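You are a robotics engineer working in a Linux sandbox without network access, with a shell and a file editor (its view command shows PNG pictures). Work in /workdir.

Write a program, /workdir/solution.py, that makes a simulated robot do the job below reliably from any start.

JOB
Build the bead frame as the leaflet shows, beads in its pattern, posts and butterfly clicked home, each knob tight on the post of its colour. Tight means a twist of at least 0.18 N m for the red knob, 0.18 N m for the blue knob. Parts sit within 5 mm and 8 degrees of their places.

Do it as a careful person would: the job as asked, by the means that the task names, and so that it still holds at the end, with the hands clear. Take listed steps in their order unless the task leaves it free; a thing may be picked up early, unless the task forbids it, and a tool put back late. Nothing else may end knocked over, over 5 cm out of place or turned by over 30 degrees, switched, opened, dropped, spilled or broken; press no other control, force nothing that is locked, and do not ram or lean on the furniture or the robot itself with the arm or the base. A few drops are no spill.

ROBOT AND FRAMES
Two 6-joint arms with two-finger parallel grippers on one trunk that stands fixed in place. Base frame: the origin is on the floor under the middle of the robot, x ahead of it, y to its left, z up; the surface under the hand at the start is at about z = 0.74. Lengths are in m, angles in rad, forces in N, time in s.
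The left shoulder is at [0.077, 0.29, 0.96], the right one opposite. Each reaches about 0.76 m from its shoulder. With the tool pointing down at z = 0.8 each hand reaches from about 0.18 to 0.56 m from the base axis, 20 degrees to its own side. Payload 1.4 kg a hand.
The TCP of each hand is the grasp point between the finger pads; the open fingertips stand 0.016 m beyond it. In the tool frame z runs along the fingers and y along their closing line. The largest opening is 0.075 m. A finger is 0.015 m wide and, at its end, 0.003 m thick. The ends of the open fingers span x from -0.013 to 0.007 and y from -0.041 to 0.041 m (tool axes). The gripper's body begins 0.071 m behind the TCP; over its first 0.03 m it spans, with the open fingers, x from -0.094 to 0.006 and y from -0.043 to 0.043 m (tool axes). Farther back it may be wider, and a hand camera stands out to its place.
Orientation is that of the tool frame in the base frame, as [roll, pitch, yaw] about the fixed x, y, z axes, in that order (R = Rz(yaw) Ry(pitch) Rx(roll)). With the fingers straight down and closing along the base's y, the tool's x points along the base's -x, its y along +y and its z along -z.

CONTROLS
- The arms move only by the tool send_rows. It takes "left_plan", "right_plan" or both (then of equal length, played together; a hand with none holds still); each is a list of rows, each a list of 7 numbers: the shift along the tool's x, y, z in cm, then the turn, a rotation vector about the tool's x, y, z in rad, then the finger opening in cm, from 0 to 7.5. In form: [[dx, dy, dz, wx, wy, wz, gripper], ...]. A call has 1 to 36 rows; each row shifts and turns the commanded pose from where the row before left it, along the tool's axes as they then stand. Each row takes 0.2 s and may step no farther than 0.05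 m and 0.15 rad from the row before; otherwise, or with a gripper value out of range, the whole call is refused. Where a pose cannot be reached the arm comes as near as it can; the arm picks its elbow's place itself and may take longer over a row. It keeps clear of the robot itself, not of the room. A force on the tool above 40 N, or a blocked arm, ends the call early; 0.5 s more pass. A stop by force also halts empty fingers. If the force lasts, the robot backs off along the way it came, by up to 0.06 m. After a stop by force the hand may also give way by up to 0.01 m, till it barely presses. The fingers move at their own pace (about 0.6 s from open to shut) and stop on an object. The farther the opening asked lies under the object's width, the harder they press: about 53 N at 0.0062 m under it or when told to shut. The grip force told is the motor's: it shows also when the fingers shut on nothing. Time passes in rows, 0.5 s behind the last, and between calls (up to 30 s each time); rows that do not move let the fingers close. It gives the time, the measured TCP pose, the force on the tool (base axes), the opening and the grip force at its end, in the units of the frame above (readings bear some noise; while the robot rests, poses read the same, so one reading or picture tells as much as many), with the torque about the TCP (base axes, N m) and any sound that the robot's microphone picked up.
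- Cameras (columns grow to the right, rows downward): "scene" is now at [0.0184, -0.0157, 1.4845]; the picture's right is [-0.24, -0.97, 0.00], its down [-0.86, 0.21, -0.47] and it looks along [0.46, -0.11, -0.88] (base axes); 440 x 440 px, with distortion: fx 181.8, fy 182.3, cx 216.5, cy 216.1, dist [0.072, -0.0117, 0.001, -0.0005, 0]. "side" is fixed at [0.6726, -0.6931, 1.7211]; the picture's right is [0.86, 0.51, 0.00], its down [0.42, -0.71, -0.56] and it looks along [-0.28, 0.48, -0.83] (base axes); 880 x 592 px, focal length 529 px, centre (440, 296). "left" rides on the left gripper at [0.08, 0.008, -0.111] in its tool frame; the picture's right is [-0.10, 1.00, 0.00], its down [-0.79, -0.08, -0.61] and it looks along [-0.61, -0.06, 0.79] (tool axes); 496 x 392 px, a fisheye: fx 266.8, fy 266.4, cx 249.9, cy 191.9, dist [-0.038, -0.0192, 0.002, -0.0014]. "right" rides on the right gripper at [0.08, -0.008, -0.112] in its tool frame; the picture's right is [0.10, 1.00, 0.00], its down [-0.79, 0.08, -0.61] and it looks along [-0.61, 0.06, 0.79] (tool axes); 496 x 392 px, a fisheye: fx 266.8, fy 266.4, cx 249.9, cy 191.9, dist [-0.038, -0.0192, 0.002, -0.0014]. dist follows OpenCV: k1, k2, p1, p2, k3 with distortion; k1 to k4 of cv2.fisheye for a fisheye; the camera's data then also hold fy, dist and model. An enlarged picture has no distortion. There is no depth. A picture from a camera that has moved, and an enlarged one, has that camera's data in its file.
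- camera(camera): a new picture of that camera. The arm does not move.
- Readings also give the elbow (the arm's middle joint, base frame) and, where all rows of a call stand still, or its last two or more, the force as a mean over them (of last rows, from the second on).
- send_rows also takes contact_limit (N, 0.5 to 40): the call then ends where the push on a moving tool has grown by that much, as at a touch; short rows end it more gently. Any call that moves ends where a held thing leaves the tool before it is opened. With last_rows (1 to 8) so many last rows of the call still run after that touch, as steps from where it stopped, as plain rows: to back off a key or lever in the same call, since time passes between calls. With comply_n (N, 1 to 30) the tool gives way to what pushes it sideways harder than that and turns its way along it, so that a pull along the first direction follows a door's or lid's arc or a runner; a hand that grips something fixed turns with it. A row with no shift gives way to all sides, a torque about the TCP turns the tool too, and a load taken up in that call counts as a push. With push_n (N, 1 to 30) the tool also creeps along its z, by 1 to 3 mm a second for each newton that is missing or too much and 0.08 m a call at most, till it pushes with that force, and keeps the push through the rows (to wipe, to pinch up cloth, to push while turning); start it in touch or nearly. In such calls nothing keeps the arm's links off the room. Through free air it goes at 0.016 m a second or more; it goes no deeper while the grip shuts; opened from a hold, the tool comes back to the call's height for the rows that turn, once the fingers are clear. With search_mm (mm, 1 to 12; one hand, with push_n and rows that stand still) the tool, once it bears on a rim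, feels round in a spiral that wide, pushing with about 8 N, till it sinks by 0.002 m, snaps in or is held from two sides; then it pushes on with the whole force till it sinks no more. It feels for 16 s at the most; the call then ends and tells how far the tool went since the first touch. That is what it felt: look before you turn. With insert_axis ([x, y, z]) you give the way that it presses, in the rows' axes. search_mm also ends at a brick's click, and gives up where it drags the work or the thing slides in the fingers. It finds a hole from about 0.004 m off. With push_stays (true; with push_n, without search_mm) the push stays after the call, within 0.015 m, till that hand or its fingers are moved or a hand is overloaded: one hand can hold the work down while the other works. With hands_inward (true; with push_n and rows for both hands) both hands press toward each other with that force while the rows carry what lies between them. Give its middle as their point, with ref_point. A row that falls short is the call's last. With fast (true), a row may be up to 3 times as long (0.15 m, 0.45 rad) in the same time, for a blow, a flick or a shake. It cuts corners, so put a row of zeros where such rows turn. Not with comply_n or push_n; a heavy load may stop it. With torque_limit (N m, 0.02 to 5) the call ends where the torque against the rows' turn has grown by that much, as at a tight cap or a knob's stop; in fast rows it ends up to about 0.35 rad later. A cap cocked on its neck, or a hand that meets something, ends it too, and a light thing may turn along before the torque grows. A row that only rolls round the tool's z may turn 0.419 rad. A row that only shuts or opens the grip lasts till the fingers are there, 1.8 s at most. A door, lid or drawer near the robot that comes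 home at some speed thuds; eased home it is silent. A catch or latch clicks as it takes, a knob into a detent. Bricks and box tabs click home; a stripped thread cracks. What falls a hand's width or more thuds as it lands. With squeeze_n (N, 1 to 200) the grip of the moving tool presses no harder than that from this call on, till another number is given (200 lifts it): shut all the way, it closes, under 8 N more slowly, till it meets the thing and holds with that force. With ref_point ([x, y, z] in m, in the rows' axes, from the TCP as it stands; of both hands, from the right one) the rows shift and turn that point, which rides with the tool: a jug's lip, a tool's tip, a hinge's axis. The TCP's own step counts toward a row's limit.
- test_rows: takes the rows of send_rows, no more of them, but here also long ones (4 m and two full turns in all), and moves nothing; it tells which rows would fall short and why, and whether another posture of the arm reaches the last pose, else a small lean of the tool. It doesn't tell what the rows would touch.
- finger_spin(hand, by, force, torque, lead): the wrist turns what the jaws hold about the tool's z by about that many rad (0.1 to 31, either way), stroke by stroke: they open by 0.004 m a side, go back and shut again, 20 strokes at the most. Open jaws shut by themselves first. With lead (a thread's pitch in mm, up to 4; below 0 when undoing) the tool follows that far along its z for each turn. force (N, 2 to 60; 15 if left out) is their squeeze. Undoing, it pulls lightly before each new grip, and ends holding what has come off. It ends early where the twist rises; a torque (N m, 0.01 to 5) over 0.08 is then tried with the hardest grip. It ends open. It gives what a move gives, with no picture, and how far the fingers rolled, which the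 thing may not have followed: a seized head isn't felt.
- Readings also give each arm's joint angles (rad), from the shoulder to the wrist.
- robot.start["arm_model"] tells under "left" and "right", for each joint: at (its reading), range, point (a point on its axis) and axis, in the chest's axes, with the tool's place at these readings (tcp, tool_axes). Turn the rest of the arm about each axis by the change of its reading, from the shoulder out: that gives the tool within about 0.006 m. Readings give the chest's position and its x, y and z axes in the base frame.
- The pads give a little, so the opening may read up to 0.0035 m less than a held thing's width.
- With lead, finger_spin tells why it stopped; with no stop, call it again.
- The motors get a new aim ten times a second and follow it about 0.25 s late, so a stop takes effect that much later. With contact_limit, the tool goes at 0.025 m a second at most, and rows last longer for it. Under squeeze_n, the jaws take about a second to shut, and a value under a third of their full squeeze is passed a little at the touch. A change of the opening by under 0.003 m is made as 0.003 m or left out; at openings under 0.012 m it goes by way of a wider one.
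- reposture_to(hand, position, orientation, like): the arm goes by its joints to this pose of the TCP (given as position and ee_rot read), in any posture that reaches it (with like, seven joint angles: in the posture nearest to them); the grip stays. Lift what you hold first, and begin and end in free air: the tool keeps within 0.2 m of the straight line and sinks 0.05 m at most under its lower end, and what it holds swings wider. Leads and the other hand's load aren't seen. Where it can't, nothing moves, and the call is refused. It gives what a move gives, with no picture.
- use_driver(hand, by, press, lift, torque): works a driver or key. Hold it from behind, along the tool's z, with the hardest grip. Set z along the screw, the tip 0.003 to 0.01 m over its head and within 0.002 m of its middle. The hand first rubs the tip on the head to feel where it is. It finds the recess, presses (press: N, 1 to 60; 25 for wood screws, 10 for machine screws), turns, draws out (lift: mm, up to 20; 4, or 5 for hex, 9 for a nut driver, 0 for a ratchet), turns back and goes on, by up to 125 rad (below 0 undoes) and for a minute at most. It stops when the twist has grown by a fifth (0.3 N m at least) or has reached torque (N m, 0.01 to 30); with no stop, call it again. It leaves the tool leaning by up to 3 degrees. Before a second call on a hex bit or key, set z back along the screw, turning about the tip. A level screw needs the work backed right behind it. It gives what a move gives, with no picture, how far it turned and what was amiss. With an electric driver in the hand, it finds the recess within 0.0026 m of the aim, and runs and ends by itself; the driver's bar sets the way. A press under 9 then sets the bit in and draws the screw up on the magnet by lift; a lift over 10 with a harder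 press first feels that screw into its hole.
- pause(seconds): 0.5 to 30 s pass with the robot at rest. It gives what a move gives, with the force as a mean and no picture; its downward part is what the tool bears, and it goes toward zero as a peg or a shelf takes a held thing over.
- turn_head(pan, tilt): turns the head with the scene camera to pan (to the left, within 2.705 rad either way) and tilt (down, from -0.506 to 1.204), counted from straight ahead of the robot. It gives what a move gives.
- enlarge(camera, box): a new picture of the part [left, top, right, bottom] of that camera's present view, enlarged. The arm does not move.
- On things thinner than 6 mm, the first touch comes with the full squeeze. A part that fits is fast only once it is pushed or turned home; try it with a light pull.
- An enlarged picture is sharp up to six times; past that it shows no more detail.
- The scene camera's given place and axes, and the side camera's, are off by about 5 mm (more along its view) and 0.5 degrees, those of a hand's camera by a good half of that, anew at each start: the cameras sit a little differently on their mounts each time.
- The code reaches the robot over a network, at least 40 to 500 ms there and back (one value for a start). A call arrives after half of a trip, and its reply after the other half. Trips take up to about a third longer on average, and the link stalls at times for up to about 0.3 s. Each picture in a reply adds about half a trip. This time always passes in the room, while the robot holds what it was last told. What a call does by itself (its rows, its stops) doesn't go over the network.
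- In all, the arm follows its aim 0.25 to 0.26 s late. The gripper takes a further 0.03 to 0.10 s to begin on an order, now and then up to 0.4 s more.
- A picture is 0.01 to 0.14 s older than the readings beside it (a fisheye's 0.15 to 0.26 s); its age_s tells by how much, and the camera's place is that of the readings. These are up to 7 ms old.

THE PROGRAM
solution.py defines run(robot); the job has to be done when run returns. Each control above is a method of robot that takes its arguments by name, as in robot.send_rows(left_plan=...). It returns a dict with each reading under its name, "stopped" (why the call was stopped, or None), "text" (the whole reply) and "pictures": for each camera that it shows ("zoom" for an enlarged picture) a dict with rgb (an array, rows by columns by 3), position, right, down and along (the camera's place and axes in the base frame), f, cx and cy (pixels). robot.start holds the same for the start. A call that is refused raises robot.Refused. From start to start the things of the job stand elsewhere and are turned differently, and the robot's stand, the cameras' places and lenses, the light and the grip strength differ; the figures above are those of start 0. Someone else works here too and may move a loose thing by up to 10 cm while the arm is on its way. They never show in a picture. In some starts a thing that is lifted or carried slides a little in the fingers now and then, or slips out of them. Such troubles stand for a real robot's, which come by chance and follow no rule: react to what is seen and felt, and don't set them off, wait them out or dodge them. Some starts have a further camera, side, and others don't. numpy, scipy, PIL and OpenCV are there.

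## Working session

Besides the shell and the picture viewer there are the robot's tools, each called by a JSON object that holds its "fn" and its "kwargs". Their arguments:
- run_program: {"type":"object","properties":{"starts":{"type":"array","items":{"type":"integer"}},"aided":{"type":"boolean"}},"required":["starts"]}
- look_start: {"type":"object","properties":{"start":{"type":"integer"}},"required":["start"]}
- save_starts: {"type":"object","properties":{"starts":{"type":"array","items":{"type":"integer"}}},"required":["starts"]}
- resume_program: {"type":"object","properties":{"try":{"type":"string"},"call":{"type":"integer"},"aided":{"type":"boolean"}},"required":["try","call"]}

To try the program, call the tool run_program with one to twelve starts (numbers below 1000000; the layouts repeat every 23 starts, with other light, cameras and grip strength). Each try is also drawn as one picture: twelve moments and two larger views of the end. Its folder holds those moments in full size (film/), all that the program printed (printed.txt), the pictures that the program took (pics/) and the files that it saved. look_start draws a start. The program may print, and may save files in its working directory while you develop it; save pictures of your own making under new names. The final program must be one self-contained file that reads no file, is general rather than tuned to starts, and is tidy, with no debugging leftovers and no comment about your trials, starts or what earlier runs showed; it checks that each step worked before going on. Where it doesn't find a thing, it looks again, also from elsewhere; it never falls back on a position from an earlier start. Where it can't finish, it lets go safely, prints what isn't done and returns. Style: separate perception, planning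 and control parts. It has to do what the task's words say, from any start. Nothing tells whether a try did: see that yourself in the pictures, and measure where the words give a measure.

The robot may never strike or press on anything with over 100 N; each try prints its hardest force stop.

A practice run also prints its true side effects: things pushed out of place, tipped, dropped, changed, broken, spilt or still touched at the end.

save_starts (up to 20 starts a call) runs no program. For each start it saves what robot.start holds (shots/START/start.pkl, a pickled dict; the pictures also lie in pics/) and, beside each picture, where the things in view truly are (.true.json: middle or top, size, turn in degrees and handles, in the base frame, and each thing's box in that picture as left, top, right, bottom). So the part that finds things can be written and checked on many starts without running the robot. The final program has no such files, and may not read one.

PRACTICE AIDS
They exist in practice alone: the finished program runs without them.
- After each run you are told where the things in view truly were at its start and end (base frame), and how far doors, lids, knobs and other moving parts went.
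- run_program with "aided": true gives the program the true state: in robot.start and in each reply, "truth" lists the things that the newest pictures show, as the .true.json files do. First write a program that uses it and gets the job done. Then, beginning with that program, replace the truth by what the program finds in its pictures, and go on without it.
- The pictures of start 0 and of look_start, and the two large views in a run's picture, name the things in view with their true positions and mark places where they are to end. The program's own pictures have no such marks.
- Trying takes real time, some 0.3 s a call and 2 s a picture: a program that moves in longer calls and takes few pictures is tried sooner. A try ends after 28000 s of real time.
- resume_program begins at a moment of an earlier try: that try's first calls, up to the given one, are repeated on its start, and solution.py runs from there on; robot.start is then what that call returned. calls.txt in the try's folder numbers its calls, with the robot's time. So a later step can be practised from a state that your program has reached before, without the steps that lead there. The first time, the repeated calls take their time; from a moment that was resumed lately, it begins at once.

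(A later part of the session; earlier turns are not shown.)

```bash
cd /workdir && cat src/g_control.py src/b_parts.py
```

```text
# ======================================================================================
# Control: the arms and the cameras.
# ======================================================================================

class Trouble(Exception):
    """A step went wrong in a way that a new look may mend."""


def read_pose(reply, hand):
    return frame(reply[hand + "_position"], Rotation.from_euler("xyz", reply[hand + "_ee_rot"]).as_matrix())


class Arm:
    """One arm. Its methods take true poses; the commands are given in terms of the readings."""

    def __init__(self, robot, hand):
        self.robot, self.hand, self.load = robot, hand, None
        self.note(robot.start)
        self.model = ArmModel(hand, inverse(self.reading) @ given_pose(robot.start["pictures"][hand]))
        self.opening, self.snaps = WIDEST, 0
        self.start_afresh()

    def start_afresh(self):
        """Takes the command to be where the arm is, without trim for friction or bracing for a push."""
        self.command, self.trim, self.bracing = self.reading, np.zeros(6), np.eye(4)

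    def note(self, reply):
        self.reading, self.width = read_pose(reply, self.hand), reply[self.hand + "_width"]
        if self.load:
            self.load.thing.pose = self.pose @ self.load.pose

    @property
    def joints(self):
        return self.model.true_joints(solve_joints(self.hand, self.reading))

    @property
    def pose(self):
        return self.model.tool(self.joints)

    @property
    def parked(self):
        return np.abs(self.joints - PARKED).max() < 0.15

    @property
    def downward(self):
        """The direction in the readings that truly leads straight down."""
        high, low = self.model.reading(self.model.solve(np.array([self.pose, raised(self.pose, -0.005)])))
        return unit(low[:3, 3] - high[:3, 3])

    def rows_through(self, commands):
        steps = [inverse(a) @ b for a, b in zip(commands, commands[1:])]
        return {self.hand + "_plan": [[float(v) for v in (*step[:3, 3] * 100, *rotation_vector(step[:3, :3]), self.opening * 100)]
                                      for step in steps]}

    def finish(self, reply, options):
        """Takes in a reply; where the robot went its own way, later rows start from where it is."""
        self.note(reply)
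        self.snaps += "snap" in reply["text"]
        if "push_n" in options:
            self.command = frame(self.downward * (self.command[2, 3] - self.reading[2, 3])) @ self.command
            self.trim[2] = 0
        if reply["stopped"] or "search_mm" in options or gap(self.reading, self.command)[0] > 0.04:
            self.start_afresh()
        if self.load and self.opening == 0 and self.width < self.load.width - 0.008:
            raise Trouble(f"the {self.load.thing.kind} has slipped out of the {self.hand} hand")

    def send(self, commands, **options):
        for first in range(0, len(commands), 36):
            part = [self.command, *commands[first:first + 36]]
            reply = self.robot.send_rows(**self.rows_through(part), **options)
            self.command = part[-1]
            self.finish(reply, options)
            if reply["stopped"]:
                break
        return reply

    def commands_along(self, route):
        """A command for each row of a move through postures, slowing down at each of them."""
        commands = []
        for a, b in zip(route, route[1:]):
            fine = np.linspace(0, 1, 40)
            tools = forward(self.hand, a + (b - a) * fine[:, None])[0]
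            turns = np.linalg.norm(rotation_vector(np.swapaxes(tools[:-1, :3, :3], 1, 2) @ tools[1:, :3, :3]), axis=1)
            rows = np.maximum(np.linalg.norm(np.diff(tools[:, :3, 3], axis=0), axis=1) / 0.04, turns / 0.125)
            rows = np.r_[0, np.cumsum(np.maximum(rows, np.abs(b - a).max() / 39 / 0.2))] + 1e-9 * fine
            count = int(rows[-1] + 2.2)
            speeds = np.minimum(1, np.minimum(np.arange(count), np.arange(count)[::-1]) * 0.5 + 0.4)
            shares = np.interp(np.cumsum(speeds) / speeds.sum() * rows[-1], rows, fine)
            commands += list(self.model.reading(a + (b - a) * shares[:, None]))
        return commands

    def follow(self, route):
        self.start_afresh()
        reply = self.send(self.commands_along(route))
        if reply["stopped"] or gap(self.pose, self.model.tool(route[-1]))[0] > 0.04:
            raise Trouble(f"the {self.hand} arm was held up on its way")

    def glide(self, *poses, step=0.014, swing=0.08, **options):
        """Moves in straight lines through the poses."""
        commands, last = [], self.command
        for pose in poses:
            joints = self.model.solve(pose)
            if self.model.slack(joints) < -0.12:
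                raise Trouble(f"a pose is out of the {self.hand} arm's reach")
            command = nudged(self.model.reading(joints), self.trim)
            distance, angle = gap(command, last)
            commands += list(between(last, command, int(max(distance / step, angle / swing)) + 1))
            last = command
        return self.send(commands, **options)

    def creep(self, *poses):
        """Moves through poses one call at a time, making up for friction and load from what the readings show."""
        for pose in poses:
            self.glide(pose)
            limit = np.repeat((0.03, 0.08), 3)
            miss = difference(pose, self.pose)
            self.trim = np.clip(self.trim + miss * np.where(np.abs(miss) > 0.1 * limit, 0.9, 0.6), -limit, limit)

    def fingers(self, opening):
        self.opening = opening
        return self.send([self.command])

    def pushing(self, force):
        """The options for a push straight down with this force."""
        return {"push_n": force, "insert_axis": [float(v) for v in self.downward @ (self.command @ self.bracing)[:3, :3]]}

    def press(self, force, search=None, rows=5):
        """Pushes straight down, feeling round for a hole if search (mm) is given."""
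        return self.send([self.command] * rows, **self.pushing(force), **({"search_mm": search} if search else {}))

    def brace(self, force):
        """Winds each soft joint up by as much as it gives under this downward push, so that the push stays straight."""
        joints = solve_joints(self.hand, self.reading)
        wound = forward(self.hand, joints - force * joint_effects(self.hand, joints)[:, 2] / STIFFNESS)[0]
        before, self.bracing = self.bracing, inverse(self.reading) @ wound
        rows = self.rows_through([before, *between(before, self.bracing, 3 + int(gap(before, self.bracing)[0] / 0.015))])
        self.finish(self.robot.send_rows(**rows), {})


class Load:
    """A thing in a hand: its pose in the tool frame, and its width between the pads."""

    def __init__(self, thing, pose, width):
        self.thing, self.pose, self.width, self.failures = thing, pose, width, 0


class Cameras:
    def __init__(self, robot, arms):
        self.robot, self.arms = robot, arms
        self.lenses = {name: robot.start["pictures"][name] for name in GREY_PATCH}
        self.gains = {name: white_balance(name, picture) for name, picture in self.lenses.items()}
        self.calibration = Calibration({hand: arm.model for hand, arm in arms.items()})
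        self.head = given_pose(self.lenses["scene"])

    def turn_head(self, pan, tilt):
        self.robot.turn_head(pan=pan, tilt=tilt)
        self.head = given_pose(self.robot.camera(camera="scene")["pictures"]["scene"])

    def pose(self, name):
        reading = self.head if name == "scene" else solve_joints(name, self.arms[name].reading)
        return self.calibration.camera_pose(name, reading)

    def blinds(self, name):
        """The robot's own bodies that may hide things from this camera."""
        if name in self.arms:
            return [(self.arms[name].pose, solid) for solid in gripper_solids(self.arms[name].width)]
        return [body for arm in self.arms.values() if not arm.parked for body in arm_bodies(arm.model, arm.joints, arm.width)]

    def close_ups(self, name, bodies, others, most=4):
        """Sharp views that together show most of the visible outline of the bodies."""
        lens, arm, blinds = self.lenses[name], self.arms.get(name), self.blinds(name)
        points = outline(blank_view(self.pose(name), blinds), bodies, others + blinds)[0]
        pixels = lens_pixels(lens, apply(inverse(self.pose(name)), points))
        left = ((pixels > 5) & (pixels < np.array(lens["rgb"].shape[1::-1]) - 5)).all(1)
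        tiles, views = np.abs(pixels[:, None] - pixels).max(2) < (75 if arm else 40), []
        while len(views) < most and left.sum() > 8 and (tiles & left).sum(1).max() > 8:
            tile = tiles[np.argmax((tiles & left).sum(1))] & left
            views.append(self.look(name, points[tile], 0.006))
            left &= ~tile
        return views

    def look(self, name, points, pad=0.0):
        """An enlarged view of the points, with pad metres to spare around them."""
        lens, local = self.lenses[name], apply(inverse(self.pose(name)), points)
        size = np.array(lens["rgb"].shape[1::-1])
        pixels = np.clip(lens_pixels(lens, local), 0, size)
        half = np.ptp(pixels, axis=0).max() / 2 + pad * lens["f"] / np.linalg.norm(local, axis=1).mean()
        half = int(np.clip(half, size.max() / 12 + 1, size.min() / 2))
        middle = np.clip((pixels.min(0) + pixels.max(0)) / 2, half, size - half).astype(int)
        for _ in range(3):
            picture = self.robot.enlarge(camera=name, box=[int(v) for v in (*middle - half, *middle + half)])["pictures"]["zoom"]
            reading = given_pose(picture)
            if name == "scene":
                break
            arm = self.arms[name]
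            before, arm.reading = arm.reading, reading @ inverse(arm.model.given_mount)
            reading = solve_joints(name, arm.reading)
            if gap(before, arm.reading)[0] < 0.0005:
                break
        view = View(picture["rgb"] * self.gains[name], picture["f"], (picture["cx"] - 0.5, picture["cy"] - 0.5),
                    self.calibration.camera_pose(name, reading), self.blinds(name))
        view.reading = reading
        return view
# ======================================================================================
# The parts. Each has its origin at the middle of its foot, z up, x along its length.
# ======================================================================================

ROD_PLACES = (-0.064, 0.0, 0.064)       # along the base, from its red end
POST_PLACES = {"red": -0.135, "blue": 0.135}
BASE_TOP, BEAD_HEIGHT, ROD_LENGTH, ROD_DEPTH = 0.044, 0.035, 0.162, 0.023
TENON, POST_TOP, STUD_TOP, RAIL_HEIGHT, KNOB_HEIGHT, PEG = 0.022, 0.149, 0.189, 0.028, 0.021, 0.014
STAND_TOP = 0.030
STAND_DEPTH = {"rod": 0.024, "red post": TENON, "blue post": TENON, "butterfly": PEG}
BEAD_COLOURS = {"ball": "red", "cube": "yellow", "drum": "green"}


class Shape:
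    """What is known about one kind of part.

    holes: (centre, outward axis, radius) of the dark openings.
    pinches: (point, closing axis, width, cost) of the ways to hold it.
    order: how many equal places it has in a full turn about z; two_ended: alike upside down.
    rests: the turns under which it lies still on the table.
    marks: flat dark openings whose outlines show in close-ups.
    """

    def __init__(self, solids, holes=(), pinches=(), order=1, two_ended=False, rests=((0, 0, 0),), marks=()):
        self.solids, self.holes, self.pinches, self.order = solids, holes, pinches, order
        self.details = solids + list(marks)
        self.corners = np.vstack([solid.corners for solid in solids])
        self.centre = (self.corners.min(0) + self.corners.max(0)) / 2
        self.radius = np.linalg.norm(self.corners - self.centre, axis=1).max()
        self.tall = self.centre[2] > 0.05
        self.skin = skin(solids, 0.008) if pinches else None
        flips = [np.eye(4)] + [shift(z=2 * self.centre[2]) @ turn(X * np.pi)] * two_ended
        self.twins = np.array([flip @ turn(Z * 2 * np.pi * i / order) for flip in flips for i in range(order)])
        self.rests = []
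        for vector in rests:
            pose = turn(np.array(vector) * DEG) @ frame(-self.centre)
            self.rests.append(shift(z=-apply(pose, self.corners)[:, 2].min()) @ pose)


def across(count, height, width, cost=0.0):
    """Pinches through the z axis, evenly spread over a half turn."""
    return [(Z * height, np.array([np.cos(a), np.sin(a), 0]), width, cost) for a in np.arange(count) * np.pi / count]


def along_bar(places, height, width):
    return [(np.array([x, 0, height]), Y, width, 12 * abs(x)) for x in places]


def bead_shape(solid, width, order):
    bore = [(Z * BEAD_HEIGHT, Z, 0.0065), (Z * 0, -Z, 0.0065)]
    pinches = across(min(order // 2, 12), BEAD_HEIGHT / 2, width) + across(min(order // 2, 12), 0.025, width, 1.0)
    pinches += [(np.array([0, 0, BEAD_HEIGHT / 2]), Z, BEAD_HEIGHT, 3.0)]
    return Shape([solid], bore, pinches, order, True, [(0, 0, 0), (0, 90, 0)])


def post_shape(colour):
    """Its glossy top mirrors the room, so it counts as having no colour."""
    solids = [block(Z * (TENON + POST_TOP - 0.010) / 2, (0.026, 0.026, POST_TOP - 0.010 - TENON), colour, 0.003),
              block(Z * (POST_TOP - 0.007), (0.026, 0.026, 0.014)),
              block(Z * TENON / 2, (0.018, 0.018, TENON)),
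              turned([(0.004, POST_TOP), (0.004, STUD_TOP)], sides=12)]
    pinches = across(2, 0.136, 0.026) + across(2, 0.120, 0.026, 0.3) + across(2, 0.095, 0.026, 0.6)
    return Shape(solids, (), pinches, 4, rests=[(0, 0, 0), (0, 90, 0)])


def knob_shape(colour):
    heights = (0.0076, KNOB_HEIGHT)
    angles = np.linspace(-13, 13, 5) * DEG
    lobe = (0.0166 + 0.0011 * np.cos(8 * angles)) * np.exp(1j * angles)
    lobes = [Solid([(p.real, p.imag, z) for p in np.r_[lobe, -lobe] * 1j ** (i / 2) for z in heights], colour)
             for i in range(4)]
    solids = [turned([(0.0158, z) for z in heights], colour)] + lobes + [turned([(0.011, 0), (0.011, 0.0076)], colour)]
    return Shape(solids, [(Z * 0, -Z, 0.004)], across(12, 0.015, 0.034), 8, rests=[(0, 0, 0), (180, 0, 0), (0, 90, 0)])


def butterfly_shape():
    def wing(middle, long, short, slope, side):
        angles = np.arange(20) * np.pi / 10
        rim = middle + (long * np.cos(angles) + 1j * short * np.sin(angles)) * np.exp(1j * slope * DEG)
        return Solid([(side * p.real, y, PEG + p.imag) for p in rim for y in (-0.0054, 0.0054)], "purple")

    ovals = [(0.0193 + 0.0373j, 0.0148, 0.0104, 43), (0.0136 + 0.0149j, 0.0131, 0.0112, -52)]
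    solids = [wing(*oval, side) for oval in ovals for side in (-1, 1)]
    solids += [block(Z * (PEG + 0.0195), (0.010, 0.015, 0.039), None, 0.003), block(Z * PEG / 2, (0.014, 0.008, PEG))]
    pinches = [(Z * (PEG + 0.028), Y, 0.015, 0.0), (Z * (PEG + 0.040), X, 0.064, 1.0)]
    return Shape(solids, (), pinches, 2, rests=[(0, 0, 0), (90, 0, 0)])


def make_shapes():
    ball = [(np.sqrt(0.0215 ** 2 - z * z), z + BEAD_HEIGHT / 2) for z in 0.0215 * np.sin(np.linspace(-0.951, 0.951, 13))]
    drum = [(0.019, 0), (0.021, 0.002), (0.021, 0.033), (0.019, BEAD_HEIGHT)]
    rod = [(0.004, 0), (0.005, 0.001), (0.005, ROD_LENGTH - 0.001), (0.004, ROD_LENGTH)]
    feet = [block((x, 0, 0.006), (0.048, 0.15, 0.012), colour, 0.0035) for colour, x in POST_PLACES.items()]
    rail_holes = [(np.array([x, 0, RAIL_HEIGHT]), Z, 0.004) for x in (-0.135, 0, 0.135)]
    rail_marks = [turned([(0.0045, RAIL_HEIGHT)], "dark", X * x, 20) for x in POST_PLACES.values()]
    rail_marks += [block(Z * RAIL_HEIGHT, (0.0145, 0.0085, 0), "dark")]
    shapes = {
        "base": Shape([block(Z * 0.028, (0.34, 0.05, 0.032), "wood", 0.002)] + feet,
                      pinches=along_bar((0, -0.03, 0.03, -0.06, 0.06), 0.033, 0.05)),
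        "stand": Shape([block(Z * STAND_TOP / 2, (0.21, 0.06, STAND_TOP), "wood")],
                       pinches=along_bar((0, -0.03, 0.03), 0.021, 0.06), order=2),
        "rail": Shape([block(Z * RAIL_HEIGHT / 2, (0.316, 0.04, RAIL_HEIGHT), "wood")], rail_holes,
                      along_bar((0, -0.03, 0.03, -0.06, 0.06), 0.019, 0.04), 2,
                      rests=[(0, 0, 0), (90, 0, 0), (180, 0, 0)], marks=rail_marks),
        "rod": Shape([turned(rod, "wood", sides=24)], (),
                     [pinch for z, cost in ((0.112, 0), (0.081, 0.3), (0.05, 0)) for pinch in across(12, z, 0.010, cost)],
                     24, True, [(0, 90, 0)]),
        "ball": bead_shape(turned(ball, "red"), 0.043, 24),
        "drum": bead_shape(turned(drum, "green"), 0.042, 24),
        "cube": bead_shape(block(Z * BEAD_HEIGHT / 2, (BEAD_HEIGHT,) * 3, "yellow", 0.003), BEAD_HEIGHT, 4),
        "butterfly": butterfly_shape(),
    }
    for colour in POST_PLACES:
        shapes[colour + " post"] = post_shape(colour)
        shapes[colour + " knob"] = knob_shape(colour)
    return shapes


SHAPES = make_shapes()
KIT = {"base": 1, "rail": 1, "stand": 2, "red post": 1, "blue post": 1, "butterfly": 1, "rod": 3,
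       "cube": 3, "drum": 3, "ball": 3, "red knob": 1, "blue knob": 1}

SHEET = (0.420, 0.297)                   # the leaflet leans back on a prop; x points into it
SHEET_POSE = shift(z=0.005) @ turn(Y * 30 * DEG)
SHAPES["leaflet"] = Shape([Solid([(x, y * SHEET[0] / 2, z) for x, z in ((0, 0), (0, 0.005), (0.149, 0.263), (0.19, 0))
                                  for y in (-1, 1)])])


class Thing:
    """A part on the table, in a hand, or built in (then seat is its pose on the base)."""

    def __init__(self, kind, pose):
        self.kind, self.shape, self.pose, self.seat = kind, SHAPES[kind], pose, None
        self.merit, self.failed_grasps = 1.0, []

    @property
    def centre(self):
        return apply(self.pose, self.shape.centre)

    def bodies(self):
        return [(self.pose, solid) for solid in self.shape.solids]


def bodies_of(things):
    return [body for thing in things for body in thing.bodies()]
```

```bash
cd /workdir && cat src/d_vision.py
```

```text
# ======================================================================================
# Perception: colours, and fitting the outlines of known shapes to pictures.
# ======================================================================================

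TINTS = {"red": (0, 16, 0.11, 2), "wood": (27, 10, 0.045, 0.33), "yellow": (45, 10.5, 0.16, 2),
         "green": (138, 28, 0.075, 2), "blue": (222, 22, 0.08, 2), "purple": (282, 34, 0.06, 2)}
GREY_PATCH = {"scene": np.s_[300:, 100:340], "left": np.s_[270:380, 150:350], "right": np.s_[270:380, 150:350]}
WIDEST_RAY = 64 * DEG
GLARE, GLOOM, SHEEN = 195, 20, 0.4


def chroma(rgb):
    r, g, b = np.moveaxis(rgb, -1, 0)
    total = r + g + b + 10
    return (r - (g + b) / 2) / total, 0.866 * (g - b) / total


def tint(rgb, colour):
    """How surely white-balanced pixels have the named colour, from 0 to 1."""
    hue, width, palest, deepest = TINTS[colour]
    x, y = chroma(rgb)
    off = np.abs((np.degrees(np.arctan2(y, x)) - hue + 180) % 360 - 180)
    depth = np.hypot(x, y)
    inside = np.minimum((width - off) / 6, np.minimum(depth - palest, deepest - depth) / 0.04)
    return np.clip(inside + 0.5, 0, 1)


def white_balance(name, picture):
    """Channel gains that make the robot's own body grey."""
    pixels = picture["rgb"][GREY_PATCH[name]].reshape(-1, 3).astype(np.float32)
    pixels = pixels[(pixels.min(1) > 15) & (pixels.max(1) < 235)]
    return 1 / np.median(pixels / pixels.mean(1, keepdims=True), axis=0)


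def given_pose(picture):
    axes = np.c_[picture["right"], picture["down"], picture["along"]]
    return frame(picture["position"], Rotation.from_matrix(axes).as_matrix())


def lens_pixels(picture, points):
    """Where points, in the camera's axes, lie in its full picture."""
    x, y, z = points.T
    radius, k = np.hypot(x, y) + 1e-9, picture["dist"]
    if picture["model"] == "fisheye":
        t = np.minimum(np.arctan2(radius, z), 1.2)
        bent = t * (1 + k[0] * t ** 2 + k[1] * t ** 4 + k[2] * t ** 6 + k[3] * t ** 8)
    else:
        t = np.minimum(radius / np.maximum(z, 1e-3), 1.8)
        bent = t * (1 + k[0] * t ** 2 + k[1] * t ** 4 + k[4] * t ** 6)
    return np.c_[picture["f"] * x * bent / radius + picture["cx"], picture["fy"] * y * bent / radius + picture["cy"]]


class View:
    """A white-balanced picture without distortion. blinds are the robot's bodies that may be in it."""

    def __init__(self, rgb, focal, middle, pose, blinds=(), valid=None):
        self.rgb = cv2.GaussianBlur(rgb.astype(np.float32), (0, 0), 0.7)
        self.focal, self.middle, self.pose, self.blinds = focal, np.array(middle, float), pose, list(blinds)
        self.size = np.array(rgb.shape[1::-1])
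        if valid is None:
            columns, rows = np.meshgrid(*(np.arange(n) - m for n, m in zip(self.size, self.middle)))
            valid = np.hypot(columns, rows) < focal * np.tan(WIDEST_RAY) if self.blinds else np.ones(rgb.shape[:2])
        self.valid = cv2.erode(valid.astype(np.uint8), np.ones((7, 7)), borderValue=0).astype(np.float32)
        self.tints, self.reading = {}, None

    @property
    def eye(self):
        return self.pose[:3, 3]

    @property
    def lens(self):
        return np.array([[self.focal, 0, self.middle[0]], [0, self.focal, self.middle[1]], [0, 0, 1]])

    def local(self, points):
        return (points - self.eye) @ self.pose[:3, :3]

    def pixels(self, points):
        local = self.local(points)
        return local[..., :2] / np.maximum(local[..., 2:], 0.005) * self.focal + self.middle

    def tint(self, colour):
        if colour not in self.tints:
            self.tints[colour] = tint(self.rgb, colour)
        return self.tints[colour]

    def corners(self, pose, solid):
        """The corners of as much of the solid as lies before the camera."""
        corners = apply(pose, solid.corners)
        depth = self.local(corners)[:, 2] - 0.02
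        front, back = np.flatnonzero(depth > 0)[:, None], np.flatnonzero(depth <= 0)
        cut = corners[front] + (corners[back] - corners[front]) * (depth[front] / (depth[front] - depth[back]))[..., None]
        return np.vstack([corners[depth > 0], cut.reshape(-1, 3)])

    def silhouette(self, pose, solid):
        pixels = self.pixels(self.corners(pose, solid)).astype(np.float32)
        return cv2.convexHull(pixels)[:, 0] if len(pixels) else np.full((3, 2), -9.0)

    def slopes(self, points, origin):
        """The derivatives of the points' pixels by a nudge about the origin: points x 2 x 6."""
        local = self.local(points)
        rows = (np.eye(3)[:2] - local[:, :2, None] / local[:, None, 2:] * Z) * self.focal / local[:, None, 2:]
        rows = rows @ self.pose[:3, :3].T
        return np.concatenate([rows, np.cross((points - origin)[:, None], rows)], -1)

    def near(self, bodies, points, pad):
        """Those of the bodies that overlap the points in this picture."""
        pixels = self.pixels(points)
        low, high = pixels.min(0) - pad, pixels.max(0) + pad
        boxes = [self.pixels(apply(pose, solid.bounds)) for pose, solid in bodies]
        return [body for body, box in zip(bodies, boxes) if (box.max(0) > low).all() and (box.min(0) < high).all()]


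def blank_view(pose, blinds):
    """A wide view without a picture, to tell what a camera would see."""
    return View(np.zeros((520, 520, 3)), 200, (260, 260), pose, blinds)


def sample(image, pixels):
    pixels = np.atleast_2d(pixels).astype(np.float32)
    if pixels.size == 0:
        return np.zeros(pixels.shape[:-1] + image.shape[2:], np.float32)
    grid = pixels if pixels.ndim == 3 else pixels[None]
    values = cv2.remap(image, grid[..., 0], grid[..., 1], cv2.INTER_LINEAR)
    return values if pixels.ndim == 3 else values[0]


def hidden(eye, points, bodies, grow=0.0):
    covered = np.zeros(len(points), bool)
    for pose, solid in bodies:
        back = inverse(pose)
        covered |= solid.hides(apply(back, eye), apply(back, points), grow)
    return covered


def within(polygon, pixels):
    """Which of the pixels lie inside the convex polygon."""
    sides, offsets = np.roll(polygon, -1, 0) - polygon, pixels[:, None] - polygon
    return (sides[:, 0] * offsets[..., 1] > sides[:, 1] * offsets[..., 0]).all(1)


def stitch(views, axes, focal, middle, size):
    """Joins views from one place into a single view with the given axes and lens."""
    joined = View(np.zeros((8, 8, 3)), focal, middle, frame(views[0].eye, axes))
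    rgb, best = np.zeros(size[::-1] + (3,), np.float32), np.zeros(size[::-1], np.float32)
    for view in views:
        warp = joined.lens @ axes.T @ view.pose[:3, :3] @ np.linalg.inv(view.lens)
        inset = cv2.distanceTransform(view.valid.astype(np.uint8), cv2.DIST_L1, 3)
        tile, weight = cv2.warpPerspective(view.rgb, warp, size), cv2.warpPerspective(inset, warp, size)
        shared = (weight > 1) & (best > 1)
        if shared.sum() > 200:
            tile *= np.median(rgb[shared].sum(1) / (tile[shared].sum(1) + 1))
        better = weight > best
        rgb[better], best[better] = tile[better], weight[better]
    return View(rgb, focal, middle, joined.pose, views[0].blinds, best > 1)


def spread(pose, shifts, turns, axes=np.eye(3), pivot=None):
    """The nudges of one standard deviation, as columns: along and about the axes through the pivot."""
    arm = np.zeros(3) if pivot is None else pose[:3, 3] - pivot
    return np.block([[axes * shifts, np.cross(axes.T, arm).T * turns], [np.zeros((3, 3)), axes * turns]])


def outline(view, bodies, others):
    """Visible points on the outlines of the coloured bodies: places, pixels, outward normals, colours, and sheens.

    A sheen is likely at the far rim of a lacquered top, which mirrors the room.
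    """
    found, polygons = [], [view.silhouette(*body) for body in bodies]
    for pose, solid in bodies:
        corners = view.corners(pose, solid)
        if solid.colour is None or len(corners) < 3:
            continue
        depth, pixels = view.local(corners)[:, 2], view.pixels(corners)
        ring = cv2.convexHull(pixels.astype(np.float32), returnPoints=False)[:, 0]
        a, b = ring, np.roll(ring, -1)
        sides = pixels[b] - pixels[a]
        ends = np.cumsum(np.linalg.norm(sides, axis=1))
        places = np.linspace(0, ends[-1], int(np.clip(ends[-1] / 5, 40, 4000)), endpoint=False) + 0.5
        i = np.minimum(np.searchsorted(ends, places), len(ring) - 1)
        t = 1 - (ends[i] - places) / np.linalg.norm(sides[i], axis=1)
        t = (t * depth[a[i]] / (t * depth[a[i]] + (1 - t) * depth[b[i]]))[:, None]
        points = corners[a[i]] * (1 - t) + corners[b[i]] * t
        shown = np.flatnonzero(sample(view.valid, view.pixels(points)) > 0.99)
        i, points = (column[shown[::len(shown) // 200 + 1]] for column in (i, points))
        nearer = points + unit(view.eye - points) * 0.002 * (solid.colour == "dark")
        clear = ~hidden(view.eye, nearer, [body for body in bodies if body[1].colour != solid.colour], 0.0003)
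        clear &= ~hidden(view.eye, points, others, 0.001)
        clear &= ~hidden(view.eye, view.eye + 4 * (points - view.eye), [body for body in others if body[1].colour == solid.colour], 0.001)
        for (_, other), polygon in zip(bodies, polygons):
            if other is not solid and other.colour == solid.colour:
                clear &= ~within(polygon, view.pixels(points))
        normals = unit(np.c_[sides[i, 1], -sides[i, 0]])
        upward = ((view.pixels(points + 0.001 * Z) - view.pixels(points)) * normals).sum(1) > 0
        sheens = upward & (points[:, 2] > corners[:, 2].max() - 0.007) & (solid.colour not in ("wood", "dark"))
        found.append((points[clear], normals[clear], np.full(clear.sum(), solid.colour), sheens[clear]))
    if not found:
        return np.zeros((0, 3)), np.zeros((0, 2)), np.zeros((0, 2)), np.zeros(0, str), np.zeros(0, bool)
    points, *rest = (np.concatenate(column) for column in zip(*found))
    return points, view.pixels(points), *rest


def nearest_edges(view, pixels, normals, colours, sheens, reach):
    """How far along each normal the colour ends at an edge (nan where there is none), and what each finding is worth.

    Under a sheen any edge will do. A finding is worth little where glare or gloom may hide the true edge.
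    """
    span = int(2 * reach) + 1
    steps = np.arange(-span - 3, span + 4.0)
    strips = sample(view.rgb, pixels[:, None] + normals[:, None] * steps[:, None])
    light = strips.mean(2)
    inside = np.clip(2 - 2.7 * light / (light.max(1, keepdims=True) + 1), 0, 1)
    for colour in set(colours) - {"dark"}:
        inside[colours == colour] = tint(strips[colours == colour], colour)
    contrast = np.linalg.norm(strips[:, 2:] - strips[:, :-2], axis=2)[:, 1:-1]
    merit = np.minimum(contrast[:, 1:-1], 40) * np.clip(inside[:, :-6] - inside[:, 6:], SHEEN * sheens[:, None], 1)
    steps, row = steps[3:-3], np.arange(len(pixels))
    j = np.argmax(merit * np.exp(-(steps / (2 * reach)) ** 2), 1)
    good = merit[row, j] > 4
    for _ in range(2):
        j = np.clip(j + np.argmax(contrast[row[:, None], j[:, None] + np.arange(3)], 1) - 1, 0, len(steps) - 1)
    before, peak, after = contrast[row[:, None], j[:, None] + np.arange(3)].T
    offsets = steps[j] + np.clip(0.5 * (before - after) / np.minimum(before - 2 * peak + after, -1e-3), -1, 1)
    within = light[:, span - 2:span + 2]
    blank = (within.max(1) < GLOOM) | (within.min(1) > GLARE)
    light = light[row[:, None], j[:, None] + np.array([0, 3, 5, 6])]
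    glare = light[:, 1:].max(1) > np.maximum(GLARE, 1.15 * light[:, 0])
    return np.where(good, offsets, np.nan), np.where(np.where(good, glare, blank) & (colours != "dark"), 0.2, 1.0)


class Fit:
    """A fitted pose. support is the share of the visible outline that lies on edges.

    firmness is the same share with each point counted by its say in the pose, so that the end of a rod weighs as much
    as a side. loose is the nudge that moves the points without an edge by a pixel, and the others least.
    """

    def __init__(self, pose, seen, support=0.0, firmness=0.0, information=np.zeros((6, 6)), loose=np.zeros(6)):
        self.pose, self.seen, self.support, self.information, self.loose = pose, seen, support, information, loose
        self.merit = (support + firmness) / 2


def fit_outline(views, solids, pose, doubt, others=(), reach=6.0, start=None):
    """Refines the pose of solids that is known to within doubt (see spread), from their edges in the views.

    One more unknown for each view lets the whole outline swell or shrink a little, as blur and shading make it.
    """
    prior, pose = pose, pose if start is None else start
    amount = np.r_[np.linalg.lstsq(doubt, difference(pose, prior), rcond=None)[0], np.zeros(len(views))]
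    corners = apply(pose, np.vstack([solid.bounds for solid in solids]))
    blockers = [view.near(list(others) + view.blinds, corners, 3 * reach) for view in views]
    for reach in [reach * 0.6 ** i for i in range(12) if reach * 0.6 ** i > 1.6] + [1.5, 1.2]:
        rows = [np.zeros((0, len(amount) + 4))]
        for k, view in enumerate(views):
            points, pixels, normals, colours, sheens = outline(view, [(pose, solid) for solid in solids], blockers[k])
            if len(points) >= 6:
                scale = view.focal / view.local(points)[:, 2].mean()
                swell = np.hypot(0.25, 0.00012 * scale) * np.eye(len(views))[k]
                offsets, worth = nearest_edges(view, pixels + normals * (swell @ amount[6:]), normals, colours, sheens, reach)
                slopes = np.einsum("ni,nij->nj", normals, view.slopes(points, pose[:3, 3]))
                constant = np.r_[swell, scale, min(1, 20 / max(worth @ np.isfinite(offsets), 1))]
                rows.append(np.c_[slopes, np.tile(constant, (len(points), 1)), worth, offsets])
        rows = np.vstack(rows)
        slopes, (scales, shares, worth, offsets) = rows[:, :-4], rows[:, -4:].T
        if np.isfinite(offsets).sum() < 6:
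            return Fit(pose, worth.sum())
        offsets, effects = np.nan_to_num(offsets, nan=1e6), np.c_[slopes[:, :6] @ doubt, slopes[:, 6:]]
        trust, step = shares * worth ** 2 / ((0.25 * reach) ** 2 + (0.0001 * scales) ** 2), np.zeros(len(amount))
        for i in range(6):
            errors = offsets - effects @ step
            weights = trust / (1 + (errors / (reach * max(0.5, 2 - i / 2) + 0.0001 * scales)) ** 2) ** 2
            normal = effects.T @ (effects * weights[:, None]) + np.eye(len(amount))
            step = np.linalg.solve(normal, effects.T @ (weights * offsets) - amount)
        amount = amount + step
        pose = nudged(prior, doubt @ amount[:6])
    whole = slopes.T @ (slopes * weights[:, None])
    information = whole[:6, :6] - whole[:6, 6:] @ np.linalg.solve(whole[6:, 6:] + np.eye(len(views)), whole[6:, :6])
    on_edge, swollen = np.abs(errors) < 1.0 + 0.0004 * scales, 0.1 * max(0, np.abs(amount[6:]).max() - 3)
    normal = effects.T @ (effects * trust[:, None]) + np.eye(len(amount))
    say = trust * (effects * np.linalg.solve(normal, effects.T).T).sum(1)
    loose = eigh(effects.T @ (effects * (trust * ~on_edge)[:, None]), normal)[1][:, -1]
    return Fit(pose, worth.sum(), worth @ on_edge / worth.sum() - swollen, say @ on_edge / say.sum() - swollen, information,
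               doubt @ loose[:6] / max(np.abs(effects @ loose).max(), 1e-6))


def paint(size, polygon, value, image=None):
    image = np.zeros(tuple(size[::-1]), np.float32) if image is None else image
    return cv2.fillConvexPoly(image, np.round(np.clip(polygon, -9000, 9000) * 8).astype(np.int32), value, cv2.LINE_8, 3)


def rough_match(view, solids, pose, doubt, others=()):
    """The pose, shifted within its doubt to where the colours in the picture suit it best."""
    corners = apply(pose, np.vstack([solid.corners for solid in solids]))
    slopes = view.slopes(corners.mean(0)[None], pose[:3, 3])[0] @ doubt
    scale, cover = 160 / view.size.max(), slopes @ slopes.T
    size = np.ceil(view.size * scale).astype(int)
    pad = int(np.clip(3.5 * np.sqrt(cover.trace()) * scale, 3, 70))
    known = cv2.resize(view.valid, tuple(size), interpolation=cv2.INTER_AREA)
    for body in view.blinds:
        paint(size, view.silhouette(*body) * scale, 0, known)
    masks = {}
    for solid in solids:
        if solid.colour in TINTS:
            masks[solid.colour] = paint(size, view.silhouette(pose, solid) * scale, 1, masks.get(solid.colour))
    whole = np.max(list(masks.values()), axis=0)
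    merit = 0
    for colour, mask in masks.items():
        evidence = cv2.resize(view.tint(colour), tuple(size), interpolation=cv2.INTER_AREA) - 0.4
        for other in others:
            if other[1].colour == colour:
                paint(size, view.silhouette(*other) * scale, 0, evidence)
        rim = cv2.dilate(mask, np.ones((7, 7))) * (1 - whole)
        merit = merit + cv2.matchTemplate(np.pad(evidence * known, pad), mask - rim, cv2.TM_CCORR)
    moves = np.stack(np.meshgrid(*[np.arange(-pad, pad + 1)] * 2), -1) / scale
    oddness = np.einsum("abi,ij,abj->ab", moves, np.linalg.inv(cover + np.eye(2)), moves)
    best = np.unravel_index(np.argmax(merit / max(whole.sum(), 1) - 0.004 * oddness), merit.shape)
    return nudged(pose, doubt @ slopes.T @ np.linalg.solve(cover + np.eye(2), moves[best]))


def locate(views, solids, pose, doubt, others=(), turns=(0,)):
    """The best fit within the doubt.

    It starts from the pose's rough match or the pose itself, also turned about its z, and then from places along the
    way that the edges found so far leave open.
    """
    reach = np.clip(0.003 * views[0].focal / np.linalg.norm(pose[:3, 3] - views[0].eye), 6, 16)
    best = None
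    for start, angle in itertools.product((rough_match(views[0], solids, pose, doubt, others), pose), turns):
        fit = fit_outline(views, solids, pose @ turn(Z * angle), doubt, others, reach, start @ turn(Z * angle))
        if best is None or fit.merit > best.merit:
            best, prior = fit, pose @ turn(Z * angle)
        if best.merit > 0.88:
            return best
    for start in [nudged(best.pose, best.loose * 2 * reach * k) for k in (1, -1, 2, -2, 3, -3) if best.support > 0.4]:
        if best.merit < 0.88 and np.linalg.norm(np.linalg.solve(doubt, difference(start, prior))) < 4:
            fit = fit_outline(views, solids, prior, doubt, others, reach, start)
            best = fit if fit.merit > best.merit + 0.03 else best
    return best


def colour_match(view, thing, others=()):
    """The share of the thing's visible face that has its colour, and the share of it that is visible."""
    right = visible = total = 0
    blockers = view.near(list(others) + view.blinds, apply(thing.pose, thing.shape.corners), 2)
    for solid in thing.shape.solids:
        if solid.colour:
            blend = np.random.default_rng(0).dirichlet(np.full(8, 0.6), 300) @ solid.bounds
            points = apply(thing.pose, blend[solid.distance(blend) < -0.001])
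            own = [(thing.pose, other) for other in thing.shape.solids if other.colour != solid.colour]
            pixels = view.pixels(points)
            clear = (sample(view.valid, pixels) > 0.99) & ~hidden(view.eye, points, blockers + own, 0.0005)
            size = np.ptp(solid.bounds, axis=0).prod() ** (2 / 3) / len(points)
            right += size * tint(sample(view.rgb, pixels[clear]), solid.colour).sum()
            visible, total = visible + size * clear.sum(), total + size * len(points)
    return right / max(visible, 1e-9), visible / total


def hole_match(view, thing, others=()):
    """From -1 to 1: whether the holes that face the camera show dark; 0 if none can be seen."""
    votes = []
    ring = np.linspace(0, 2 * np.pi, 10, endpoint=False)
    for centre, axis, radius in thing.shape.holes:
        u = unit(np.cross(axis, (1, 2, 3)))
        circle = np.outer(np.cos(ring), u) + np.outer(np.sin(ring), np.cross(axis, u))
        inner, outer = (apply(thing.pose, centre + circle * r) for r in (0.45 * radius, 1.3 * radius + 0.003))
        facing = unit(view.eye - inner[0]) @ thing.pose[:3, :3] @ axis
        clear = (sample(view.valid, view.pixels(inner)) > 0.99) & ~hidden(view.eye, inner, list(others) + view.blinds)
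        if facing > 0.3 and clear.mean() > 0.5:
            dark, light = (np.median(sample(view.rgb, view.pixels(p[clear])).sum(1)) for p in (inner, outer))
            votes.append(np.clip((0.75 - dark / (light + 1)) / 0.2, -1, 1))
    return np.mean(votes) if votes else 0.0


class Calibration:
    """Finds the errors of both arms and of the head camera from their views of the base."""

    HEAD_DOUBT = np.r_[0.005, 0.005, 0.008, [0.009] * 3]

    def __init__(self, models):
        self.models, self.head_error = models, np.zeros(6)
        self.places, self.sightings = [], []

    def new_place(self, pose):
        self.places.append(np.r_[pose[:2, 3], heading(pose)])

    def camera_pose(self, name, reading):
        """The true pose of a camera; the reading is an arm's joint angles, or the head camera's given pose."""
        if name == "scene":
            return nudged(reading, self.head_error)
        model = self.models[name]
        return model.tool(model.true_joints(reading)) @ model.mount

    def add(self, name, view, fit):
        play = spread(fit.pose, [0.0006] * 3, [0.002] * 3, pivot=view.eye) * (0.3 if name == "scene" else 1)
        noise = np.linalg.inv(fit.information + np.diag([1e3] * 3 + [10] * 3)) + play @ play.T
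        weight = np.linalg.inv(np.linalg.cholesky(noise))
        self.sightings.append((name, view.reading, inverse(view.pose) @ fit.pose, weight, len(self.places) - 1))

    def solve(self):
        """Updates the errors, and returns the base's pose at its newest place."""
        size = len(ArmModel.DOUBT)

        def misses(x):
            for i, model in enumerate(self.models.values()):
                model.set_errors(ArmModel.EXPECTED + ArmModel.DOUBT * x[i * size:(i + 1) * size])
            self.head_error = self.HEAD_DOUBT * x[2 * size:2 * size + 6]
            self.places = list(places + 0.03 * x[2 * size + 6:].reshape(-1, 3))
            errors = np.array([weight @ difference(self.camera_pose(name, reading) @ seen, flat(*self.places[place]))
                               for name, reading, seen, weight, place in self.sightings])
            return np.r_[(errors / (1 + (errors ** 2).sum(1, keepdims=True) / 30) ** 0.25).ravel(), x]

        places = np.array(self.places)
        start = [(model.errors - ArmModel.EXPECTED) / ArmModel.DOUBT for model in self.models.values()]
        start = np.r_[np.concatenate(start), self.head_error / self.HEAD_DOUBT, np.zeros(places.size)]
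        misses(least_squares(misses, start, max_nfev=10).x)
        return flat(*self.places[-1])
```

```bash
cd /workdir && sed -n 1,205p src/e_survey.py
```

```text
# ======================================================================================
# Perception: finding the table, the leaflet and the parts in a view from above.
# ======================================================================================

CELL = 0.003
MAP_CORNER, MAP_SIZE = np.array([0.09, -1.02]), (280, 560)        # columns run along x, rows along y
LOOKING_DOWN = np.c_[-Y, -X, -Z]


def top_view(views, pixel=0.0012):
    """Joins views into one that looks straight down on the table."""
    eye = views[0].eye
    far = MAP_CORNER + np.array(MAP_SIZE) * CELL + (0.15, 0.1)
    size = tuple(int(n) for n in ((far - MAP_CORNER + (0, 0.1)) / pixel)[::-1])
    return stitch(views, LOOKING_DOWN, (eye[2] - TABLE) / pixel, ((far - eye[:2]) / pixel)[::-1], size)


def map_points(height):
    x, y = np.meshgrid(*(corner + CELL * np.arange(n) for corner, n in zip(MAP_CORNER, MAP_SIZE)))
    return np.stack([x, y, np.full(x.shape, height)], -1)


def level_map(view, image, height):
    """The image, laid out on the level plane at this height."""
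    return sample(image, view.pixels(map_points(height)))


def find_table(view):
    """The lowest and highest x and y of the table top, from its long straight edges. Its far edge is out of reach."""
    xs, ys = (corner + CELL * np.arange(n) for corner, n in zip(MAP_CORNER, MAP_SIZE))
    shade, seen = np.log(level_map(view, view.rgb, TABLE) + 8), level_map(view, view.valid, TABLE) > 0.99
    by_y, by_x = (np.linalg.norm(np.gradient(shade, axis=axis), axis=2) * seen for axis in (0, 1))
    sides = np.percentile(by_y[:, (xs > 0.27) & (xs < 0.8)], 40, axis=1)
    right, left = ys[np.argmax(sides * (ys < -0.35))], ys[np.argmax(sides * (ys > 0.1))]
    front = np.median(by_x[np.abs(ys + 0.1) < 0.4], axis=0)
    return np.array([(xs[np.argmax(front * (xs > 0.15) * (xs < 0.35))], right), (xs[-1], left)])


def on_table(points, table):
    return ((points[..., :2] > table[0]) & (points[..., :2] < table[1])).all(-1)


def rating(view, thing, others, fit):
    """From about 0 to 1: how well the thing at its pose explains the view."""
    colour, visible = colour_match(view, thing, others)
    return fit.support * min(1.0, colour / 0.8) * min(1.0, 0.5 + 1.5 * visible, fit.seen / 12) + 0.15 * (
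        hole_match(view, thing, others) - bool(thing.shape.holes)) / 2


def lying_doubt(pose, shape, place, yaw):
    return spread(pose, (place, place, 0.002), (0.01, 0.01, yaw), pivot=apply(pose, shape.centre))


def grounded(pose, guess, shape, eye):
    """A fitted pose, slid along the line of sight to the height of the guess, and with the guess's tilt."""
    centre, height = apply(pose, shape.centre), apply(guess, shape.centre)[2]
    axes = turn(Z * difference(pose, guess)[5])[:3, :3] @ guess[:3, :3]
    return frame(eye + (centre - eye) * (height - eye[2]) / (centre[2] - eye[2]), axes) @ frame(-shape.centre)


def guesses_on_table(view, kind, rests, known, table):
    """Poses on the table at which the kind's colour fills its footprint and ends around it."""
    shape, guesses = SHAPES[kind], []
    colour = shape.solids[0].colour
    covered = np.max([view.tint(other) for other in TINTS if other != colour], axis=0)
    evidence = np.maximum(view.tint(colour), 0.3 * covered)
    for body in bodies_of(known) + view.blinds:
        paint(view.size, view.silhouette(*body), 0.0 if body[1].colour in (colour, None) else 0.3, evidence)
    places = map_points(TABLE)[..., :2]
    for rest in rests:
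        corners = apply(rest, np.vstack([solid.corners for solid in shape.solids if solid.colour == colour]))
        low, high = corners[:, 2].min(), corners[:, 2].max()
        filled = np.min([level_map(view, evidence, TABLE + low + (high - low) * t) for t in (0.2, 0.5, 0.8)], axis=0)
        filled = filled * on_table(places, table)
        half = int(np.linalg.norm(corners[:, :2], axis=1).max() / CELL) + 5
        oblong = np.ptp(corners[:, 0]) > 1.5 * np.ptp(corners[:, 1])
        yaws = np.linspace(0, np.pi, min(2 * half, 60), endpoint=False) if oblong else np.zeros(1)
        merits = []
        for yaw in yaws:
            footprint = cv2.convexHull((apply(turn(Z * yaw), corners)[:, :2] / CELL + half).astype(np.float32))
            inside = paint(np.full(2, 2 * half + 1), footprint[:, 0], 1)
            rim = cv2.dilate(inside, np.ones((7, 7))) - cv2.dilate(inside, np.ones((3, 3)))
            merits.append(cv2.filter2D(filled, -1, inside / inside.sum() - rim / rim.sum(), borderType=cv2.BORDER_CONSTANT))
        merit = np.max(merits, axis=0) * on_table(places, table)
        for _ in range(KIT[kind] + 3):
            row, column = np.unravel_index(np.argmax(merit), merit.shape)
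            if merit[row, column] < 0.25:
                break
            yaw = yaws[np.argmax([layer[row, column] for layer in merits])]
            if oblong:
                turns = (0, np.pi) if len(shape.twins) < 48 else (0,)
            elif rest[2, 2] ** 2 > 0.5:
                turns = np.arange(3 if shape.order < 24 else 1) * 120 * DEG / shape.order
            else:
                turns = np.arange(0, 180 if len(shape.twins) > shape.order else 360, 30) * DEG
            guesses += [flat(*places[row, column], yaw + extra) @ rest for extra in turns]
            cv2.circle(merit, (int(column), int(row)), max(8, half // 3), 0, -1)
            footprint = (apply(guesses[-1] @ inverse(rest), corners)[:, :2] - MAP_CORNER) / CELL
            paint(MAP_SIZE, cv2.convexHull(footprint.astype(np.float32))[:, 0], 0, merit)
    return guesses


def guesses_in_stands(view, kind, known):
    """Upright poses along the middle of the stands at which the kind's colour shows."""
    guesses = []
    for stand in (thing for thing in known if thing.kind == "stand"):
        poses = [stand.pose @ shift(x, 0, STAND_TOP - STAND_DEPTH[kind]) for x in np.arange(-0.09, 0.091, 0.005)]
        merits = np.array([colour_match(view, Thing(kind, pose))[0] for pose in poses])
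        for _ in range(KIT[kind]):
            best = np.argmax(np.convolve(merits, (0.3, 1, 0.3), "same"))
            if merits[best] > 0.4:
                guesses.append(poses[best])
            merits[max(0, best - 6):best + 7] = 0
    return guesses


def overlaps(thing, others, depth=0.007):
    points = apply(thing.pose, thing.shape.skin)
    return any(solid.distance(apply(inverse(pose), points)).min() < -depth for pose, solid in bodies_of(others))


def find_kind(view, kind, count, known, table, fallen=False, least=0.5):
    """Up to count things of this kind in the view, other than the known ones; with fallen, in any rest."""
    shape, others, rated = SHAPES[kind], bodies_of(known), []
    rests = [rest for rest in shape.rests if fallen or lean(rest) == 0 and kind not in STAND_DEPTH]
    apart = [thing for thing in known if kind != "stand" or thing.kind not in STAND_DEPTH]
    guesses = [(pose, apart, 0.05 * (lean(pose) == 0)) for pose in guesses_on_table(view, kind, rests, known, table)]
    if kind in STAND_DEPTH:
        apart = [thing for thing in known if thing.kind != "stand"]
        guesses += [(pose, apart, 0.05 if kind == "rod" else 0.2) for pose in guesses_in_stands(view, kind, known)]
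    for pose, apart, likelihood in guesses:
        fit = fit_outline([view], shape.solids, pose, lying_doubt(pose, shape, 0.005, 0.3), others, 4.0)
        thing = Thing(kind, fit.pose)
        if fit.support > 0.3 and on_table(thing.centre, table) and not overlaps(thing, apart):
            thing.merit = rating(view, thing, others, fit) + likelihood
            thing.pose = grounded(fit.pose, pose, shape, view.eye)
            rated.append(thing)
    found = []
    for thing in sorted(rated, key=lambda thing: -thing.merit):
        if thing.merit > least and len(found) < count and not overlaps(thing, found) and all(
                np.linalg.norm(thing.centre - other.centre) > 0.012 for other in found):
            found.append(thing)
    return found


def still_there(view, thing, others):
    """Whether the view does not speak against a known thing; it is measured anew if it shows well."""
    shape, others = thing.shape, bodies_of(others)
    fit = fit_outline([view], shape.solids, thing.pose, lying_doubt(thing.pose, shape, 0.004, 0.1), others, 5.0)
    colour, visible = colour_match(view, thing, others)
    if rating(view, Thing(thing.kind, fit.pose), others, fit) > 0.55 and visible > 0.5:
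        thing.pose = grounded(fit.pose, thing.pose, shape, view.eye)
        return True
    return visible < 0.15 or colour > 0.6 and (fit.support > 0.45 or fit.seen < 12)


def find_frame(view, solids, pose, others, table):
    """The pose of the base with the solids built on it, sought first where it was and then farther off; or None."""
    def guesses():
        yield level(pose), 0.004
        for angle in (0, 12, -12, 24, -24, 36, -36):
            yield level(pose) @ turn(Z * angle * DEG), 0.04
        for guess in guesses_on_table(view, "base", SHAPES["base"].rests, others, table):
            yield guess, 0.02

    best = None
    for start, place in guesses():
        fit = locate([view], solids, start, spread(start, (place, place, 0.001), (0.002, 0.002, 0.12)), bodies_of(others))
        best = fit if best is None or fit.merit > best.merit else best
        if best.merit > 0.75:
            break
    return level(best.pose) if best.merit > 0.5 else None


def find_kit(view, known, table, fallen=False):
    """The known things, and as many of the kit's other parts as the view shows."""
    things = list(known)
    for least in (0.25, 0.5):
        for kind, count in KIT.items():
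            things = [thing for thing in things if thing in known or thing.kind != kind or thing.merit > 0.8]
            missing = count - sum(thing.kind == kind for thing in things)
            if missing:
                things += find_kind(view, kind, missing, things, table, fallen, least if kind == "stand" else 0.5)
    return things


# Marks that every leaflet has, in millimetres from its upper left corner: (left, top, right, bottom, darkness).
LEAFLET_MARKS = (
    [(13, 6, 90, 24, 0.55), (100, 6, 196, 24, 0.55), (263, 205, 344, 214, 0.35), (268, 243, 405, 263, 0.55),
     (272, 223, 291, 283, 0.75), (381, 223, 401, 283, 0.75), (146, 214, 155, 259, 0.8), (214, 224, 223, 269, 0.8),
     (163, 231, 206, 262, 0.55), (176, 212, 193, 224, 0.6), (47, 236, 69, 253, 0.6)]
    + [(x, y, x + 7, y + 14, 0.6) for x in (10, 111, 212, 313) for y in (31, 118)] + [(10, 205, 17, 219, 0.6)]
    + [(8, y - 1, 412, y + 1, 0.2) for y in (30, 116, 203, 290)]
    + [(x - 1, 30, x + 1, y, 0.2) for x, y in ((8.5, 290), (109, 290), (210, 203), (311, 203), (411.5, 290))]
    + [(259.5, 203, 261.5, 290, 0.2)])
LEAFLET_BARS = [((15, 71), (102, 86), 11), ((143, 222), (225, 233), 9), ((140, 261), (228, 273), 11),
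                ((230, 143), (290, 152), 7)]
# Where the beads are drawn, by layer and rod: in the finished frame, and in the step that adds them.
LEAFLET_BEADS = np.array([[[(168.5, 256.5), (184.5, 259.5), (200.5, 262.0)],
                           [(168.5, 248.0), (184.5, 250.5), (200.5, 253.0)],
                           [(168.5, 239.0), (184.5, 241.0), (200.5, 243.5)]],
                          [[(244.5, 69.0), (260.0, 72.0), (276.0, 74.0)],
                           [(346.0, 61.0), (361.5, 63.0), (377.0, 66.0)],
                           [(43.5, 146.0), (58.0, 147.0), (72.5, 149.0)]]])
```

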